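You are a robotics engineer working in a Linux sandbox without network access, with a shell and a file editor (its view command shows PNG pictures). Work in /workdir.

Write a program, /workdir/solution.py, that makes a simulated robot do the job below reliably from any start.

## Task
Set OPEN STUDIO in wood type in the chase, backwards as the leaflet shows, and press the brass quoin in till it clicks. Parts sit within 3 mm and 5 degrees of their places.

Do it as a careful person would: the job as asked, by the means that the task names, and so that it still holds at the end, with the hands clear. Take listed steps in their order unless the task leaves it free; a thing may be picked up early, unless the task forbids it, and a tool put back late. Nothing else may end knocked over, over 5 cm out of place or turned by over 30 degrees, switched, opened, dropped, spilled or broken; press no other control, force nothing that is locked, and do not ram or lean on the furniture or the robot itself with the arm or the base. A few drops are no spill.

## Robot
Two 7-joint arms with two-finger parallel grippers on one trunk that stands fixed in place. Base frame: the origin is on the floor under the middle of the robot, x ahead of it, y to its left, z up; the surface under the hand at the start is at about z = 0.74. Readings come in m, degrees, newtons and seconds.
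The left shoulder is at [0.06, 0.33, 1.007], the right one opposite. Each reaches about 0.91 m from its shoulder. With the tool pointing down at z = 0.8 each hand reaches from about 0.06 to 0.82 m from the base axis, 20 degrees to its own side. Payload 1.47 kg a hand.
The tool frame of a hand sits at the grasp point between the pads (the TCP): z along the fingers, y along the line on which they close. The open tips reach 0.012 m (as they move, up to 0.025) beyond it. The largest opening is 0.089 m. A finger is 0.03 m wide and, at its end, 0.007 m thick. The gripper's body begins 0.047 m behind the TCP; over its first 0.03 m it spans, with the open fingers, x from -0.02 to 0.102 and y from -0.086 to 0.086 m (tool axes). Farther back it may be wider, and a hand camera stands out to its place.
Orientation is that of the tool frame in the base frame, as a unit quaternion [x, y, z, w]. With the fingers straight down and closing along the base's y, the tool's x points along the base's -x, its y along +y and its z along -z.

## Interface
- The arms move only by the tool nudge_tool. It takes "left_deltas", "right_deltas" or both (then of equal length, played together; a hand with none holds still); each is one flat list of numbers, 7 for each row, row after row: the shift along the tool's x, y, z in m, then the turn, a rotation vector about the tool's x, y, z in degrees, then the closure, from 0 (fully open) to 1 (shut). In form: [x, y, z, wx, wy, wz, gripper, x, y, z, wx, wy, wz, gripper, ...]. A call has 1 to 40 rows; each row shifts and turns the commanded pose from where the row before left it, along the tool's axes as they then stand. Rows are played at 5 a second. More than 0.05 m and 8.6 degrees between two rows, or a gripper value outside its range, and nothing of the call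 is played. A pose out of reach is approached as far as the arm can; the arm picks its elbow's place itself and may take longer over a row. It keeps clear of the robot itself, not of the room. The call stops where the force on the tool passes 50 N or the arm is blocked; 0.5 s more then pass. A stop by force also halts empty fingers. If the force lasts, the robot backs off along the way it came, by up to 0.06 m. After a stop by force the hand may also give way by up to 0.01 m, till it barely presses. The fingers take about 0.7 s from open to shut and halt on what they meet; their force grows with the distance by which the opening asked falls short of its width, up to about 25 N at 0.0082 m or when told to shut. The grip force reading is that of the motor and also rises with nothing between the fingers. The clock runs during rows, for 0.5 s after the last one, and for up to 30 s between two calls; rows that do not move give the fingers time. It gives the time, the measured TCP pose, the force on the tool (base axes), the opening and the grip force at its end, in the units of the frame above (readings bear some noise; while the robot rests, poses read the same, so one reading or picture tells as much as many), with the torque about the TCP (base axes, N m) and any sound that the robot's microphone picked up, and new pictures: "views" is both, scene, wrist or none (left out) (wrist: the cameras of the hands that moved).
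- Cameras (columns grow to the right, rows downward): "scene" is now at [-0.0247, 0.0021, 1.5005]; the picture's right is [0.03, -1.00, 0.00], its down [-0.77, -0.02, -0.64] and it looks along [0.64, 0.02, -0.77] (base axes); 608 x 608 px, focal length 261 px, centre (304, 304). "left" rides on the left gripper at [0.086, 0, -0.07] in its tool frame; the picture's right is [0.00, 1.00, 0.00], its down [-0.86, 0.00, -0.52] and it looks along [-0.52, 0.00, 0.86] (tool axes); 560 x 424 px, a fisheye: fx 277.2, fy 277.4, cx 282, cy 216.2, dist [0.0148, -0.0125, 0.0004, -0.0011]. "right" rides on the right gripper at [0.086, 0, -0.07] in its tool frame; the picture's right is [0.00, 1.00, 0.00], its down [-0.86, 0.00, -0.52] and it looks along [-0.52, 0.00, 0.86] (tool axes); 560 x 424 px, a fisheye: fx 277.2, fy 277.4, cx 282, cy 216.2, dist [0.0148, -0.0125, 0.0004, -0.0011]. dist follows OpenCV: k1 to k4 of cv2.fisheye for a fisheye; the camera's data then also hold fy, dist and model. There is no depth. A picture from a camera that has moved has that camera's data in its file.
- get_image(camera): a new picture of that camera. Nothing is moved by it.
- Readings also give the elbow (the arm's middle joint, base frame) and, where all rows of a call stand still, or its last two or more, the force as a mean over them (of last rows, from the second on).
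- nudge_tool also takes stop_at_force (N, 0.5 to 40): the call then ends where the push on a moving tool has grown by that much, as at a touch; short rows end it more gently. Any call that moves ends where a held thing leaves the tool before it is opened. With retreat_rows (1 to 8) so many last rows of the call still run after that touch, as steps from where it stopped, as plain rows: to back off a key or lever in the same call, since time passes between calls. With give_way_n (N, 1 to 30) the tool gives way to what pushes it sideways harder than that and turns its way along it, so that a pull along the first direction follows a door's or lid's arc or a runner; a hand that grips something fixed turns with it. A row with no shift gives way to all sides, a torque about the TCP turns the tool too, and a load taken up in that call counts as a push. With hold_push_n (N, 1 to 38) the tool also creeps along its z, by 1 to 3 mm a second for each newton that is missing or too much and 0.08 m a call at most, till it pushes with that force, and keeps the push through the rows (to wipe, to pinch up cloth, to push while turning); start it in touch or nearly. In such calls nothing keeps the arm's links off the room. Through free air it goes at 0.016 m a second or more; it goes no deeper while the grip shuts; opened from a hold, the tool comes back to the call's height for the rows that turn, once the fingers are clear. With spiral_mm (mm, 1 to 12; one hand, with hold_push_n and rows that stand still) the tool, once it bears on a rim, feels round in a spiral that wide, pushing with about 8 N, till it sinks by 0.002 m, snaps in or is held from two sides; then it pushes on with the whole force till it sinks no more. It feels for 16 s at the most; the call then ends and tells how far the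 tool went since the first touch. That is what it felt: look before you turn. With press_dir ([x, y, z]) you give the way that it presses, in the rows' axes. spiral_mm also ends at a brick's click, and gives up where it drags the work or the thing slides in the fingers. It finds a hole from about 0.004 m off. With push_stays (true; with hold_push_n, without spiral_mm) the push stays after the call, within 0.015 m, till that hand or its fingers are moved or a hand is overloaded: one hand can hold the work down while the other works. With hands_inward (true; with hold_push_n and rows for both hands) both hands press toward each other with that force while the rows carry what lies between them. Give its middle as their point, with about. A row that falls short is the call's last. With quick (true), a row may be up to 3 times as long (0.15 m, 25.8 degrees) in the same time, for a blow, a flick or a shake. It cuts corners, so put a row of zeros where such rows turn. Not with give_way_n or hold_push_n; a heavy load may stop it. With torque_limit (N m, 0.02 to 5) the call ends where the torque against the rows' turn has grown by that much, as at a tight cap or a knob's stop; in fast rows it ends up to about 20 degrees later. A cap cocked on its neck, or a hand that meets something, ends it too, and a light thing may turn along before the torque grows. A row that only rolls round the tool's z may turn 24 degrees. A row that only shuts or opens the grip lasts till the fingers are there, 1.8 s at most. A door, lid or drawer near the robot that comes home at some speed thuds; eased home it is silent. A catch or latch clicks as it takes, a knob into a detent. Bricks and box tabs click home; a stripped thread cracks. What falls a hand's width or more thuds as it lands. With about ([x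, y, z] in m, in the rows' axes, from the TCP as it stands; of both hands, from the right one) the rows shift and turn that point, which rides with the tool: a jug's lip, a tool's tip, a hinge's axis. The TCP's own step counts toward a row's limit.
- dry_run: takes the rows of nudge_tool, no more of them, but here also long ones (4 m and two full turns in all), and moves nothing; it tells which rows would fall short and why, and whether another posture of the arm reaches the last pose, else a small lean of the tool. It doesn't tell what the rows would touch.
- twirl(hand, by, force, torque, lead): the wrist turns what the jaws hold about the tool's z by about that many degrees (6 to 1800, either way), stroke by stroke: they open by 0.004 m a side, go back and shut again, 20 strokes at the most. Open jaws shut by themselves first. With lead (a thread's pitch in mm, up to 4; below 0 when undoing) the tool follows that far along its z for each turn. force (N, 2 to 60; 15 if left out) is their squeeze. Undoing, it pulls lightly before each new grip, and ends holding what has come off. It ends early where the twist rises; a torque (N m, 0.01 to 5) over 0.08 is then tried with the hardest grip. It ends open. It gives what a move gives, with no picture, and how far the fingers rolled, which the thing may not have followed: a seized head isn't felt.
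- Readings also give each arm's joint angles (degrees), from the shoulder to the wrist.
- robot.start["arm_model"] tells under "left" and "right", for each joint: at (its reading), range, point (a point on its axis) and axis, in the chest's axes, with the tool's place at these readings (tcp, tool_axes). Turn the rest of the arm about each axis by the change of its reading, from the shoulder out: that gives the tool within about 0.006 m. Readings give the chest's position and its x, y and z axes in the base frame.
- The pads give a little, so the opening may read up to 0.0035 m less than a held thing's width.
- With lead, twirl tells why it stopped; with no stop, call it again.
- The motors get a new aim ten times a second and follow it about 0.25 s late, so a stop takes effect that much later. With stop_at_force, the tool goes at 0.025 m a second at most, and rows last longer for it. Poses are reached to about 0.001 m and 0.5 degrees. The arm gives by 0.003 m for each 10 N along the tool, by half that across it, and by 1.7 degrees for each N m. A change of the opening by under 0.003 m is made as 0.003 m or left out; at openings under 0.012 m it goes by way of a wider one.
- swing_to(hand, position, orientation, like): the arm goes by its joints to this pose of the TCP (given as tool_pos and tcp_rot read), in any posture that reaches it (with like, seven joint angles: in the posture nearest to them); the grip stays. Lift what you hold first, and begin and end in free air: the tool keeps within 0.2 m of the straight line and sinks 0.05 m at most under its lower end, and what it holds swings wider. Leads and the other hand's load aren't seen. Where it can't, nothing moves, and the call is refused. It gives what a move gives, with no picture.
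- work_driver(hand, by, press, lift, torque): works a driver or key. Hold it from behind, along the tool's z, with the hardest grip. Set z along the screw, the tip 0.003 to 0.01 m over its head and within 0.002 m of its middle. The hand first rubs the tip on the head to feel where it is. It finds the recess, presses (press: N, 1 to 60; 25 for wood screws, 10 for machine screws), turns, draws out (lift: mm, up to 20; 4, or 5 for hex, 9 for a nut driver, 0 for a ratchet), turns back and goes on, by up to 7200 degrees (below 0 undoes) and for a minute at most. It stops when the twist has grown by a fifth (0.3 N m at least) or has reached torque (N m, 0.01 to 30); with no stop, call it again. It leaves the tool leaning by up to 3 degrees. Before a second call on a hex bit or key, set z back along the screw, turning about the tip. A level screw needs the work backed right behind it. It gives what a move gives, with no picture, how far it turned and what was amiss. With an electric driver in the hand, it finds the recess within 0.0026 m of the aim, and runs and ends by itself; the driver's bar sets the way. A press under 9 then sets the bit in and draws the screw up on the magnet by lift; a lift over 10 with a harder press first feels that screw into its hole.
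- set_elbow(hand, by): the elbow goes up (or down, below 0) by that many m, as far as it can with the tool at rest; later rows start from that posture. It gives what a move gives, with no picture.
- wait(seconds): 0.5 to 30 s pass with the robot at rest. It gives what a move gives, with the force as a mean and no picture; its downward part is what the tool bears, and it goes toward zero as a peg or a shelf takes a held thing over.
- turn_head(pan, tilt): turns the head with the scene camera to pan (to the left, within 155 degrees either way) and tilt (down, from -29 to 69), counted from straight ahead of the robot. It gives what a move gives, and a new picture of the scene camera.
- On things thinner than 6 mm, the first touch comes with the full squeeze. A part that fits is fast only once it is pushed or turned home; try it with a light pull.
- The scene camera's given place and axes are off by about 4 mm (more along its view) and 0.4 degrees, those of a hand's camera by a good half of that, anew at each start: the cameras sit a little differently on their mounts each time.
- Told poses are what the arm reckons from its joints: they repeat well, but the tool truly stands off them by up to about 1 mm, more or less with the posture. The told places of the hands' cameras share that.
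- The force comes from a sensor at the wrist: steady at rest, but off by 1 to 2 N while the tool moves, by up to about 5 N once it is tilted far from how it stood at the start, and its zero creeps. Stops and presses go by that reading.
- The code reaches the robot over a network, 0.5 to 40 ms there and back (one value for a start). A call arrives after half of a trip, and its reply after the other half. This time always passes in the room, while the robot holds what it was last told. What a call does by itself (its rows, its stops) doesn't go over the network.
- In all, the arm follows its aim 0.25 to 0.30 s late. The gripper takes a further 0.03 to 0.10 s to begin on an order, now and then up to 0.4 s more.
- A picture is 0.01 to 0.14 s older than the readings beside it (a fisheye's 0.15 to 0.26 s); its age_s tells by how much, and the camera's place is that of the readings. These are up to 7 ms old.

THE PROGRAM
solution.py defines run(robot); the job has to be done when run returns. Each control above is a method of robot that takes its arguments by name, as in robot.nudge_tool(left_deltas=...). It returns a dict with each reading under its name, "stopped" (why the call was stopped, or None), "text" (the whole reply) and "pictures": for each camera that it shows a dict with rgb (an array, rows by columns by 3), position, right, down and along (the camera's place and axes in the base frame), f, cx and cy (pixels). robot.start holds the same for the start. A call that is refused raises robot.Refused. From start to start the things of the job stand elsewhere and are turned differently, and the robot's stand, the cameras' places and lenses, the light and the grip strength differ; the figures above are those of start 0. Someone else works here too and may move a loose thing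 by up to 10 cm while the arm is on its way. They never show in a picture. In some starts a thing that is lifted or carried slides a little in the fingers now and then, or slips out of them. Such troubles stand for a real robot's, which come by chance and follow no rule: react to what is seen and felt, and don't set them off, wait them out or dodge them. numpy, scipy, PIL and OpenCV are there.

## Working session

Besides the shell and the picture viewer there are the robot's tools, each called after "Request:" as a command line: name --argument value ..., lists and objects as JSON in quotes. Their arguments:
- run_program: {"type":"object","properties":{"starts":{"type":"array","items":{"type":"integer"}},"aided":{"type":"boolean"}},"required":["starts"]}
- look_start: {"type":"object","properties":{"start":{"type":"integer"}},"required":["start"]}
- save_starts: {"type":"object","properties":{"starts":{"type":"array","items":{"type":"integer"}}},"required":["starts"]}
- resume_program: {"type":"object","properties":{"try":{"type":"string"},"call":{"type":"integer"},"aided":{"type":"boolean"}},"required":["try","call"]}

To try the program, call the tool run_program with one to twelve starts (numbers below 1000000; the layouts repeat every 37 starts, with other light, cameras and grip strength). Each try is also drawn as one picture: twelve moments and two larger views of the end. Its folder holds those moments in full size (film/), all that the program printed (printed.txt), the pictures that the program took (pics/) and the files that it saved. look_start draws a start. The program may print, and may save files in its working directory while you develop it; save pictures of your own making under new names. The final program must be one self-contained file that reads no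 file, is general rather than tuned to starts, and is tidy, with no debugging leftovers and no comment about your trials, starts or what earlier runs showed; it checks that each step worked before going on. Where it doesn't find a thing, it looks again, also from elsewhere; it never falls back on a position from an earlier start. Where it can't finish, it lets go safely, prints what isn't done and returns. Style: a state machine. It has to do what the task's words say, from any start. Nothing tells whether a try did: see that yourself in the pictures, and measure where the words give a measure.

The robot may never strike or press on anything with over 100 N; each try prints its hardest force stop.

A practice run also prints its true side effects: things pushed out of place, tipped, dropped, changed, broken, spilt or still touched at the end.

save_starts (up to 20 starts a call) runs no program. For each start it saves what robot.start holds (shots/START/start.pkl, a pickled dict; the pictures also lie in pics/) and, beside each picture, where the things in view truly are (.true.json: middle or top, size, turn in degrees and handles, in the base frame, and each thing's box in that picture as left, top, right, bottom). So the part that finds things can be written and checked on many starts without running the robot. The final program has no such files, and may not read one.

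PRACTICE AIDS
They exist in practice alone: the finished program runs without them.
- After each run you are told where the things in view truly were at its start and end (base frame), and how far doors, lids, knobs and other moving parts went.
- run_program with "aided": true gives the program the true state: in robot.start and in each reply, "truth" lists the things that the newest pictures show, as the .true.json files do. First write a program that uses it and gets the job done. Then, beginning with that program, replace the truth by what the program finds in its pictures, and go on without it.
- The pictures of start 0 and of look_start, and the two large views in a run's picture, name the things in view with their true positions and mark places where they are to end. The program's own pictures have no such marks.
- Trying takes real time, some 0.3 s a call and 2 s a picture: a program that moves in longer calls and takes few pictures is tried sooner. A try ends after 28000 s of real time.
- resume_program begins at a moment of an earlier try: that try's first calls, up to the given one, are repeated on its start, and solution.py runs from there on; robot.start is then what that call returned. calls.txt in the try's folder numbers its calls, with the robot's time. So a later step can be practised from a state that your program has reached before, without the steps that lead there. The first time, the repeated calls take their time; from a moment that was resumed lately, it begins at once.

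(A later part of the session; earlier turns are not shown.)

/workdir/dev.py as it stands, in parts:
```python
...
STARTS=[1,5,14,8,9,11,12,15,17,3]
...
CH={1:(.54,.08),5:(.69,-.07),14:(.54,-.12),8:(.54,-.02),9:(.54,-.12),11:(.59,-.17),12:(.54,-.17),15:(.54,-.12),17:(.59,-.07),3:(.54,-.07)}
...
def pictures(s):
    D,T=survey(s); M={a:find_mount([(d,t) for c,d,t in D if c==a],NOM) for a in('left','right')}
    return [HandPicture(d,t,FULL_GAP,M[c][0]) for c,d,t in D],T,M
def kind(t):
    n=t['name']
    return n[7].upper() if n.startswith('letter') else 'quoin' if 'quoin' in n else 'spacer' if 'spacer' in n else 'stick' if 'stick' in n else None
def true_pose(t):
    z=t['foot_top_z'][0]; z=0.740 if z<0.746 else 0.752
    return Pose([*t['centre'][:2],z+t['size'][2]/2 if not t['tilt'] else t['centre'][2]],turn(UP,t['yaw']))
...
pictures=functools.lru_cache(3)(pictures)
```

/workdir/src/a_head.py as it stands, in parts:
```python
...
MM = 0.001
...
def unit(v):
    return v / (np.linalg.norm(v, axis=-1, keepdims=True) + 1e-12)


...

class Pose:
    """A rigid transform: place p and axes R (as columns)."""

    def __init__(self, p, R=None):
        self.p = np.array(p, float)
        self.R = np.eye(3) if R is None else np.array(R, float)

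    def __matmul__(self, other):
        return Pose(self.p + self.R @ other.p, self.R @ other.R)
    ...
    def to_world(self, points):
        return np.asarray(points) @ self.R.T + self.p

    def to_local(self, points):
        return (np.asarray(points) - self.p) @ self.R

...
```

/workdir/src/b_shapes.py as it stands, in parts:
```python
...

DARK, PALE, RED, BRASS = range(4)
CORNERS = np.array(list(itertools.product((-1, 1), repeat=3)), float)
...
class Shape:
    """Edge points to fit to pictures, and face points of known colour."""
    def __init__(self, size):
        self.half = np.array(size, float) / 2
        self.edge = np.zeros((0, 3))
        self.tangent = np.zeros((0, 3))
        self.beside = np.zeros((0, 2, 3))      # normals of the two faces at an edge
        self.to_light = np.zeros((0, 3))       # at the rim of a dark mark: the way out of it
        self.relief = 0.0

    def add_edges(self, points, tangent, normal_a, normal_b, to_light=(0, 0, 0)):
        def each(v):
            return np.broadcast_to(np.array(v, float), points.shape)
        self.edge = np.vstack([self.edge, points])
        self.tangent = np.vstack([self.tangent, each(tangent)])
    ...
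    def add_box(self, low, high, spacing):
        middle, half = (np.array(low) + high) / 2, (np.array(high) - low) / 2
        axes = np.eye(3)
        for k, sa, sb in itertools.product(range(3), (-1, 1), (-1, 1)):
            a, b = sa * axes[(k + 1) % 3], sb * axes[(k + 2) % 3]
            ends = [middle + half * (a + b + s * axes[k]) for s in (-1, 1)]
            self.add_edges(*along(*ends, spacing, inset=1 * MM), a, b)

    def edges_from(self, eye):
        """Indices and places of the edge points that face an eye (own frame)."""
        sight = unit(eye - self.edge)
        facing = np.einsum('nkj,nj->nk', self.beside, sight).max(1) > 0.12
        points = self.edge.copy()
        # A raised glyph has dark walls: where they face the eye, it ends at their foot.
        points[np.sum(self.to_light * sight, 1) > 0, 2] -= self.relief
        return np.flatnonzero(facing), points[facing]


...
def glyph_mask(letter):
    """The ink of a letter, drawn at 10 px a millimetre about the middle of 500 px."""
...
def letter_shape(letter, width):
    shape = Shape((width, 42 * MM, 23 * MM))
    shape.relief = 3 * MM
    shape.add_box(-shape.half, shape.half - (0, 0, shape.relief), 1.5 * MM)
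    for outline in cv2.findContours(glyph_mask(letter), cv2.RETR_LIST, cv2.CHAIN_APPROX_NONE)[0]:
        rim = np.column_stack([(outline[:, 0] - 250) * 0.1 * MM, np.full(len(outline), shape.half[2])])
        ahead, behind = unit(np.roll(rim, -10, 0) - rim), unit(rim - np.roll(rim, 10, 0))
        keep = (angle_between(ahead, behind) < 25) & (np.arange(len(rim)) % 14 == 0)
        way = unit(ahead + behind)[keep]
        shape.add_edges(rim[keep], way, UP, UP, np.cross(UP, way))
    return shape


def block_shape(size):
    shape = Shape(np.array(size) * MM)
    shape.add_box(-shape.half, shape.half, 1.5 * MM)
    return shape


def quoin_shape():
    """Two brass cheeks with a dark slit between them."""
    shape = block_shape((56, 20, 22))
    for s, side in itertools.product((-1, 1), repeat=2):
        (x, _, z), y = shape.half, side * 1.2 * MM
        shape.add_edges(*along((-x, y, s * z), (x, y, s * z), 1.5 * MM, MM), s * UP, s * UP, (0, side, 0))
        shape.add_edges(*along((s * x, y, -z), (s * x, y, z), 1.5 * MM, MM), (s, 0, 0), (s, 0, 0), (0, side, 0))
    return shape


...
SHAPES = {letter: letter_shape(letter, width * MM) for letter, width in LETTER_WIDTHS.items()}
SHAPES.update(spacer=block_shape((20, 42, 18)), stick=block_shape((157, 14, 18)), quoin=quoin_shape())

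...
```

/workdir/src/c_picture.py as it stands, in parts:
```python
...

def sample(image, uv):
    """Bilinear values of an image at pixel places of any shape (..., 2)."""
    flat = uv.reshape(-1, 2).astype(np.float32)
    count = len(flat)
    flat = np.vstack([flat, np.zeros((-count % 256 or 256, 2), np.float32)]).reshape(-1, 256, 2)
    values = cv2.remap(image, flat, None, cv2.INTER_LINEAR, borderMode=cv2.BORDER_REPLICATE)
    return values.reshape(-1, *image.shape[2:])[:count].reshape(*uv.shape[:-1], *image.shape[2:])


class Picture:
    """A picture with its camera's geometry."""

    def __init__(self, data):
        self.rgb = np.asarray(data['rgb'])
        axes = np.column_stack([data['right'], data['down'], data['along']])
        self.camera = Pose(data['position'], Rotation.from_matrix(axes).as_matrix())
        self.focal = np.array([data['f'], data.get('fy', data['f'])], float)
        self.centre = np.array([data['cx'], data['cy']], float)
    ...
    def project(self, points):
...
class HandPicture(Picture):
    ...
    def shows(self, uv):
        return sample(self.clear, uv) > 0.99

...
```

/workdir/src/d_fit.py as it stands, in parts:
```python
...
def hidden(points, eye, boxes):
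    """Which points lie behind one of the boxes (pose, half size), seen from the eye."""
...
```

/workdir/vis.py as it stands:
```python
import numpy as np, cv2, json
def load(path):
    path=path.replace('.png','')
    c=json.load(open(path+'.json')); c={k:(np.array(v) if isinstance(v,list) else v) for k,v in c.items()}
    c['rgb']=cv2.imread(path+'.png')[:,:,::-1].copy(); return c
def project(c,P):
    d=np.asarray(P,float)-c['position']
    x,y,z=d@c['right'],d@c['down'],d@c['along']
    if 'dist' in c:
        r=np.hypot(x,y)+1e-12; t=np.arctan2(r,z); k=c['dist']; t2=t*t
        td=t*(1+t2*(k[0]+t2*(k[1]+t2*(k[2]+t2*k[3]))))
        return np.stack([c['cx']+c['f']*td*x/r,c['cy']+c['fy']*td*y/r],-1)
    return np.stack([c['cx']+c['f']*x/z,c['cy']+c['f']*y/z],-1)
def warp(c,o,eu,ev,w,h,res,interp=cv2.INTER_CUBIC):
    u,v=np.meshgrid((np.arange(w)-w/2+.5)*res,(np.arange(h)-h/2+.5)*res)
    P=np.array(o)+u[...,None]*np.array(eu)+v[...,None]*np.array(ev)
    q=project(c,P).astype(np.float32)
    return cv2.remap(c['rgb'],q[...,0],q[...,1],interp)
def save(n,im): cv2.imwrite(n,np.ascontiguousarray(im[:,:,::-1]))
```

```bash
cd /workdir && python3 - <<'EOF'
import json,glob,numpy as np
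names=set()
for s in range(20):
    T={}
    for f in glob.glob(f'shots/{s}/pics/*.true.json'):
        j=json.load(open(f)); j=j if isinstance(j,list) else j.get('things',j)
        for t in j: T[(t['name'],tuple(t['centre']))]=t
    T=list(T.values()); names|={t['name'] for t in T}
    ch=[t for t in T if 'chase' in t['name']]; 
    c=np.array(ch[0]['centre']) if ch else None
    print(s,c,[(t['name'][:8],t['tilt']) for t in T if t.get('tilt')],[(t['name'],(np.array(t['centre'])-c).round(3)[:2].tolist()) for t in T if c is not None and any(w in t['name'] for w in('board','leaf','card'))], max(t['centre'][0] for t in T if t['name'][:3] in('let','woo','fur','spr')))
print(names)
EOF
```

```text
0 [0.59  0.03  0.759] [] [] 0.774
1 [0.54  0.08  0.759] [('wooden s', 90)] [] 0.704
2 [ 0.54  -0.17   0.759] [] [] 0.725
3 [ 0.54  -0.07   0.759] [('furnitur', 6)] [] 0.73
4 [ 0.59  -0.17   0.759] [] [] 0.769
5 [ 0.69  -0.07   0.759] [] [] 0.854
6 [ 0.54  -0.07   0.759] [] [] 0.742
7 [ 0.54  -0.12   0.759] [] [] 0.681
8 [ 0.54  -0.02   0.759] [('letter n', 17)] [] 0.721
9 [ 0.54  -0.12   0.759] [('letter s', 27)] [] 0.724
10 [ 0.54  -0.02   0.759] [] [] 0.717
11 [ 0.59  -0.17   0.759] [('letter d', 34)] [] 0.787
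12 [ 0.54  -0.17   0.759] [('furnitur', 6), ('letter o', 25)] [] 0.732
13 [ 0.54  -0.02   0.759] [('letter d', 18)] [] 0.72
14 [ 0.54  -0.12   0.759] [('letter o', 20), ('letter s', 90), ('furnitur', 8)] [] 0.734
15 None [('letter u', 22), ('letter i', 25)] [] 0.727
16 [ 0.59  -0.02   0.759] [] [] 0.765
17 [ 0.59  -0.07   0.759] [('letter n', 27)] [] 0.791
18 None [] [] 0.789
19 [ 0.54  -0.07   0.759] [('letter d', 21)] [] 0.74
{'letter e type', 'spring quoin', 'letter u type', 'letter t type', 'iron chase', 'wooden spacer', 'watercolour block', 'furniture stick', 'letter o type', 'letter d type', 'letter s type', 'letter i type', 'letter n type', 'letter p type'}
```

```bash
cd /workdir && cat > /tmp/leaf.py <<'EOF'
import sys; sys.path.insert(0,'/workdir')
from dev import *
ims=[]
for s in STARTS:
    P,T,M=pictures(s); cx,cy=CH[s]
    res=0.001
    u,v=np.meshgrid((np.arange(900)-449.5)*res,-(np.arange(170)-84.5)*res)
    X=np.stack([cx+0.25+v,cy-u,0*u+0.74],-1)
    acc=np.zeros(u.shape+(3,)); w=np.zeros(u.shape)+1e-9
    for p in P:
        uv=p.project(X); ww=p.shows(uv)*np.linalg.norm(X-p.camera.p,axis=-1)**-30
        acc+=sample(p.rgb.astype(np.float32),uv)*ww[...,None]; w+=ww
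    im=(acc/w[...,None]).astype(np.uint8)
    im[85,::4]=(255,0,0); im[35,::4]=(0,0,255); im[135,::4]=(0,0,255); im[::4,50::100]=(0,0,255); im[:2]=0
    ims.append(im)
    print(s,[(t['name'],(np.array(t['centre'])-(cx,cy,0)).round(3),t['size'],t['yaw']) for t in T if 'board' in t['name'] or 'leaf' in t['name']])
vis.save('/tmp/a.png',np.hstack([np.vstack(ims[:5]),np.vstack(ims[5:])]))
EOF
python3 /tmp/leaf.py
```

```text
1 [('type board', array([0.07, 0.  , 0.75]), [0.8, 0.3, 0.012], -90.0)]
5 [('type board', array([0.07, 0.  , 0.75]), [0.8, 0.3, 0.012], -90.0)]
14 [('type board', array([0.07, 0.  , 0.75]), [0.8, 0.3, 0.012], -90.0)]
8 [('type board', array([0.07, 0.  , 0.75]), [0.8, 0.3, 0.012], -90.0)]
9 [('type board', array([0.07, 0.  , 0.75]), [0.8, 0.3, 0.012], -90.0)]
11 [('type board', array([0.07, 0.  , 0.75]), [0.8, 0.3, 0.012], -90.0)]
12 [('type board', array([0.07, 0.  , 0.75]), [0.8, 0.3, 0.012], -90.0)]
15 [('type board', array([0.07, 0.  , 0.75]), [0.8, 0.3, 0.012], -90.0)]
17 [('type board', array([0.07, 0.  , 0.75]), [0.8, 0.3, 0.012], -90.0)]
3 [('type board', array([0.07, 0.  , 0.75]), [0.8, 0.3, 0.012], -90.0)]
```

View /tmp/a.png

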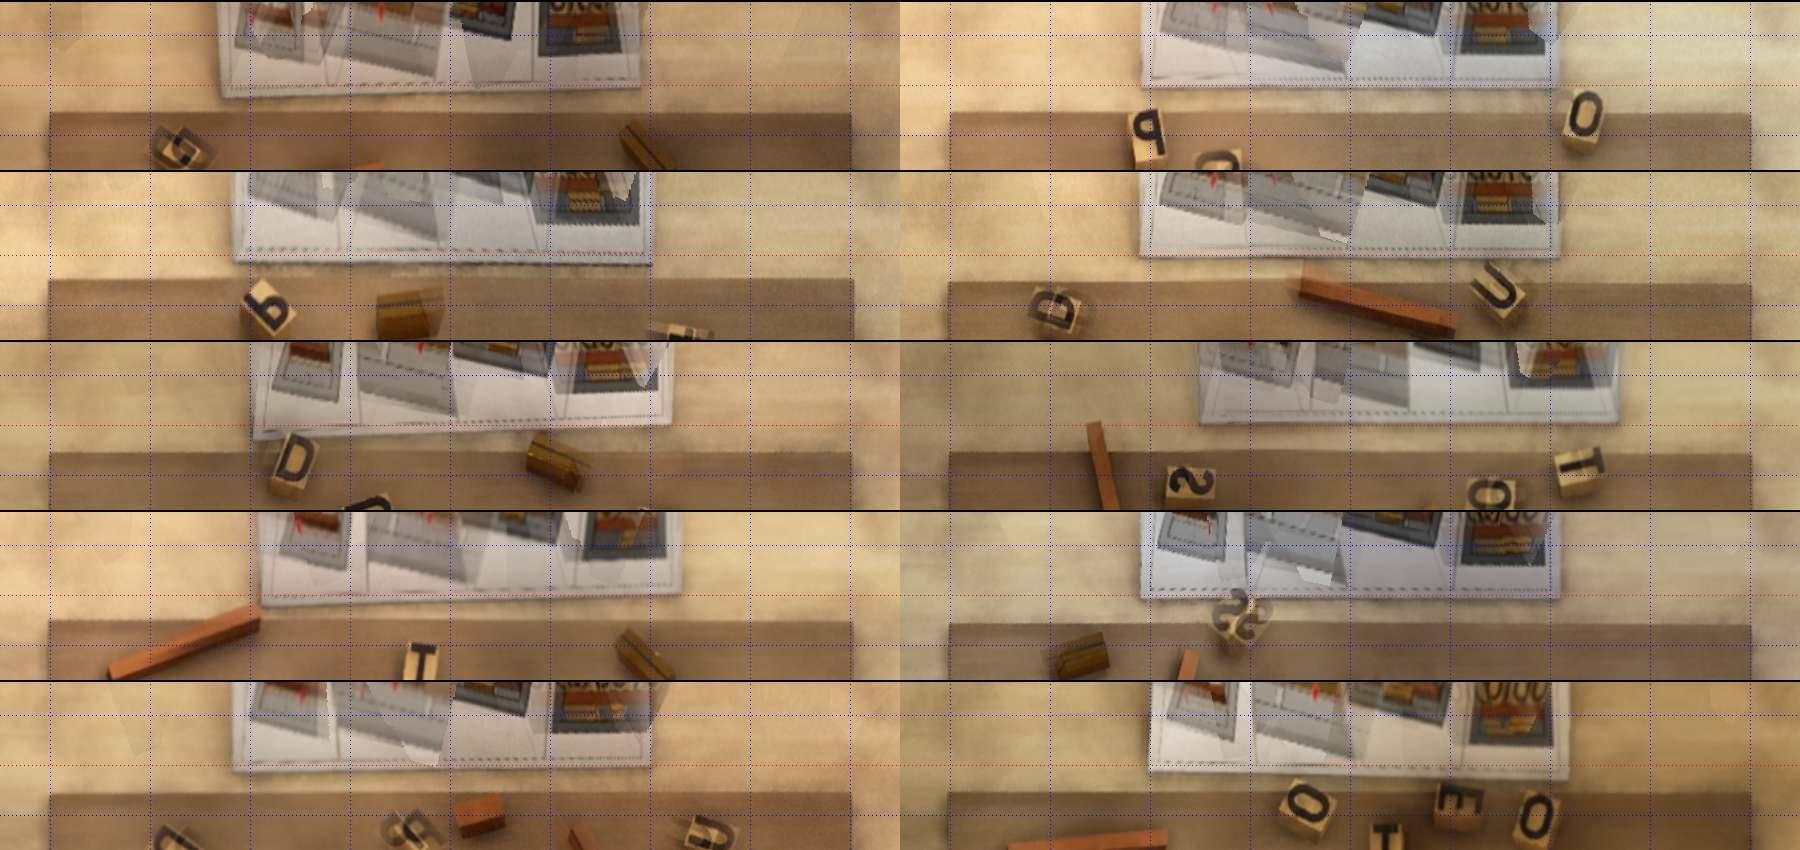

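```bash
cd /workdir && python3 - <<'EOF'
s=open('src/b_shapes.py').read()
s=s.replace("DARK, PALE, RED, BRASS = range(4)","DARK, PALE, RED, BRASS, BOARD, TABLE, OTHER = range(7)")
s=s.replace('''        self.relief = 0.0
''','''        self.relief = 0.0
        self.spot = np.zeros((0, 3))
        self.normal = np.zeros((0, 3))
        self.area = np.zeros(0)
        self.material = np.zeros(0, int)
''')
s=s.replace('''    def edges_from(self, eye):''','''    def add_faces(self, low, high, material, spacing):
        """Spots on a box's faces; spacing is that on its top and that on the others."""
        middle, half = (np.array(low) + high) / 2, (np.array(high) - low) / 2
        for normal in np.vstack([np.eye(3), -np.eye(3)]):
            counts = np.where(normal, 1, np.clip(np.round(2 * half / spacing[int(normal[2] < 1)]), 1, 24))
            grid = np.array(list(itertools.product(*[(2 * np.arange(n) + 1) / n - 1 for n in counts])))
            self.spot = np.vstack([self.spot, middle + half * (grid + normal)])
            self.normal = np.vstack([self.normal, np.tile(normal, (len(grid), 1))])
            self.area = np.append(self.area, np.full(len(grid), np.prod(2 * half[normal == 0] / MM) / len(grid)))
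            self.material = np.append(self.material, np.full(len(grid), material))

    def edges_from(self, eye):''')
s=s.replace('''    for outline in cv2.findContours(glyph_mask(letter), cv2.RETR_LIST, cv2.CHAIN_APPROX_NONE)[0]:
''','''    shape.add_faces(-shape.half, shape.half - (0, 0, shape.relief), PALE, (2.8 * MM, 5 * MM))
    ink = glyph_mask(letter)
    inked = (shape.normal[:, 2] > 0) & (sample(ink, shape.spot[:, :2] / MM * 10 + 250) > 0)
    shape.material[inked] = DARK
    shape.spot[inked, 2] += 0.8 * shape.relief
    for outline in cv2.findContours(ink, cv2.RETR_LIST, cv2.CHAIN_APPROX_NONE)[0]:
''')
s=s.replace('''def block_shape(size):
    shape = Shape(np.array(size) * MM)
    shape.add_box(-shape.half, shape.half, 1.5 * MM)
''','''def block_shape(size, material):
    shape = Shape(np.array(size) * MM)
    shape.add_box(-shape.half, shape.half, 1.5 * MM)
    shape.add_faces(-shape.half, shape.half, material, (5 * MM, 5 * MM))
''')
s=s.replace("block_shape((56, 20, 22))","block_shape((56, 20, 22), BRASS)").replace("SHAPES.update(spacer=block_shape((20, 42, 18)), stick=block_shape((157, 14, 18)), quoin=quoin_shape())","SHAPES.update(spacer=block_shape((20, 42, 18), RED), stick=block_shape((157, 14, 18), RED), quoin=quoin_shape())")
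open('src/b_shapes.py','w').write(s)
c=open('src/c_picture.py').read()
i=c.index('def sample'); j=c.index('class Picture')
fn=c[i:j]; open('src/c_picture.py','w').write(c[:i]+c[j:])
h=open('src/a_head.py').read(); open('src/a_head.py','w').write(h.replace('class Pose:',fn+'class Pose:'))
EOF
cat > /tmp/col.py <<'EOF'
import sys; sys.path.insert(0,'/workdir')
from dev import *
import pickle
out=[]
rng=np.random.default_rng(0)
for s in STARTS:
    P,T,M=pictures(s); cx,cy=CH[s]
    parts=[]
    for t in T:
        k=kind(t)
        if k: parts.append((k,true_pose(t),t['tilt']))
    boxes=[(p,SHAPES[k].half+(0.002 if not tl else 0.025)) for k,p,tl in parts]+[(Pose((cx,cy,.759)),np.array([.086,.099,.009]))]
    for i,p in enumerate(P):
        G=np.column_stack([rng.uniform(-.2,.21,4000)+cx,rng.uniform(-.43,.43,4000)+cy,np.zeros(4000)])
        # more points near parts
        near=np.vstack([q.p+np.column_stack([rng.uniform(-.04,.04,(60,2)),np.zeros(60)]) for k,q,tl in parts]); G=np.vstack([G,near])
        d=np.maximum(abs(G[:,0]-cx-.065)-.15,abs(G[:,1]-cy)-.4); G[:,2]=np.where(d<0,.752,.74); 
        uv=p.project(G); m=p.shows(uv)&~hidden(G,p.camera.p,boxes)&((d<-.003)|(d>.012))&(np.linalg.norm(G-p.camera.p,axis=1)<.4)&(G[:,0]<cx+.21)
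        f=lambda c: np.stack([np.log(c+8).mean(-1),np.log(c[...,0]+8)-np.log(c[...,1]+8),np.log(c[...,1]+8)-np.log(c[...,2]+8)],-1)
        F=f(sample(p.smooth,uv[m])); b=d[m]<0
        ref=np.median(F[b],0); F-=ref
        out.append(np.column_stack([np.where(b,BOARD,TABLE),F])[::4])
        for k,q,tl in parts:
            if tl or np.linalg.norm(q.p-p.camera.p)>.36: continue
            sh=SHAPES[k]; e=unit(q.to_local(p.camera.p)); X=q.to_world(sh.spot); uv=p.project(X)
            m=(sh.normal@e>.3)&p.shows(uv)&((abs(sh.spot)<sh.half-.002)|(sh.normal!=0)).all(1)
            if len(k)==1:
                g=glyph_mask(k); dd=sample(cv2.distanceTransform(g,cv2.DIST_L2,5)-cv2.distanceTransform(1-g,cv2.DIST_L2,5),sh.spot[:,:2]*1e4+250)
                m&=(sh.normal[:,2]<1)|(dd>12)|(dd<-25)
            out.append(np.column_stack([sh.material[m],f(sample(p.smooth,uv[m]))-ref]))
A=np.vstack(out); np.save('/tmp/col.npy',A)
im=np.full((700,1800,3),255,np.uint8); cols={0:(0,0,0),1:(0,180,0),2:(255,0,0),3:(255,160,0),4:(0,0,255),5:(0,200,255)}
for r in A[rng.permutation(len(A))]:
    c=cols[int(r[0])]
    for k,(a,b) in enumerate([(r[1]*250+400,500-r[2]*700),(r[1]*250+1000,500-r[3]*500),(r[2]*700+1400,500-r[3]*500)]):
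        if 0<=a<1800 and 0<=b<700: im[int(b),int(a)]=c
im[500]=128; im[:,[400,1000,1400]]=128
vis.save('/tmp/a.png',im)
for m in range(6):
    a=A[A[:,0]==m]; X=np.column_stack([np.ones(len(a)),a[:,1]]); co=np.linalg.lstsq(X,a[:,2:],rcond=None)[0]; r=a[:,2:]-X@co
    print(m,len(a),np.percentile(a[:,1],[.5,50,99.5]),co.T.ravel(),r.std(0).round(3).tolist(),np.corrcoef(r.T)[0,1].round(2))
EOF
python3 /tmp/col.py
```

```text
0 11180 [-1.42 -1.06 -0.11] [-0.07 -0.03 -0.03  0.11] [0.047, 0.109] 0.86
1 15734 [-0.92 -0.11  0.54] [ 0.02 -0.17  0.15 -0.17] [0.027, 0.054] 0.82
2 15471 [-1.43 -0.35  0.09] [ 0.24 -0.14  0.23 -0.08] [0.057, 0.085] 0.84
3 2923 [-1.34 -0.78  0.09] [ 0.01 -0.26  0.34 -0.3 ] [0.054, 0.182] 0.66
4 28242 [-0.62 -0.    0.23] [-0.   -0.11 -0.   -0.09] [0.011, 0.02] 0.55
5 7143 [-0.06  0.44  0.73] [-0.03 -0.16  0.01 -0.14] [0.015, 0.021] 0.62
```

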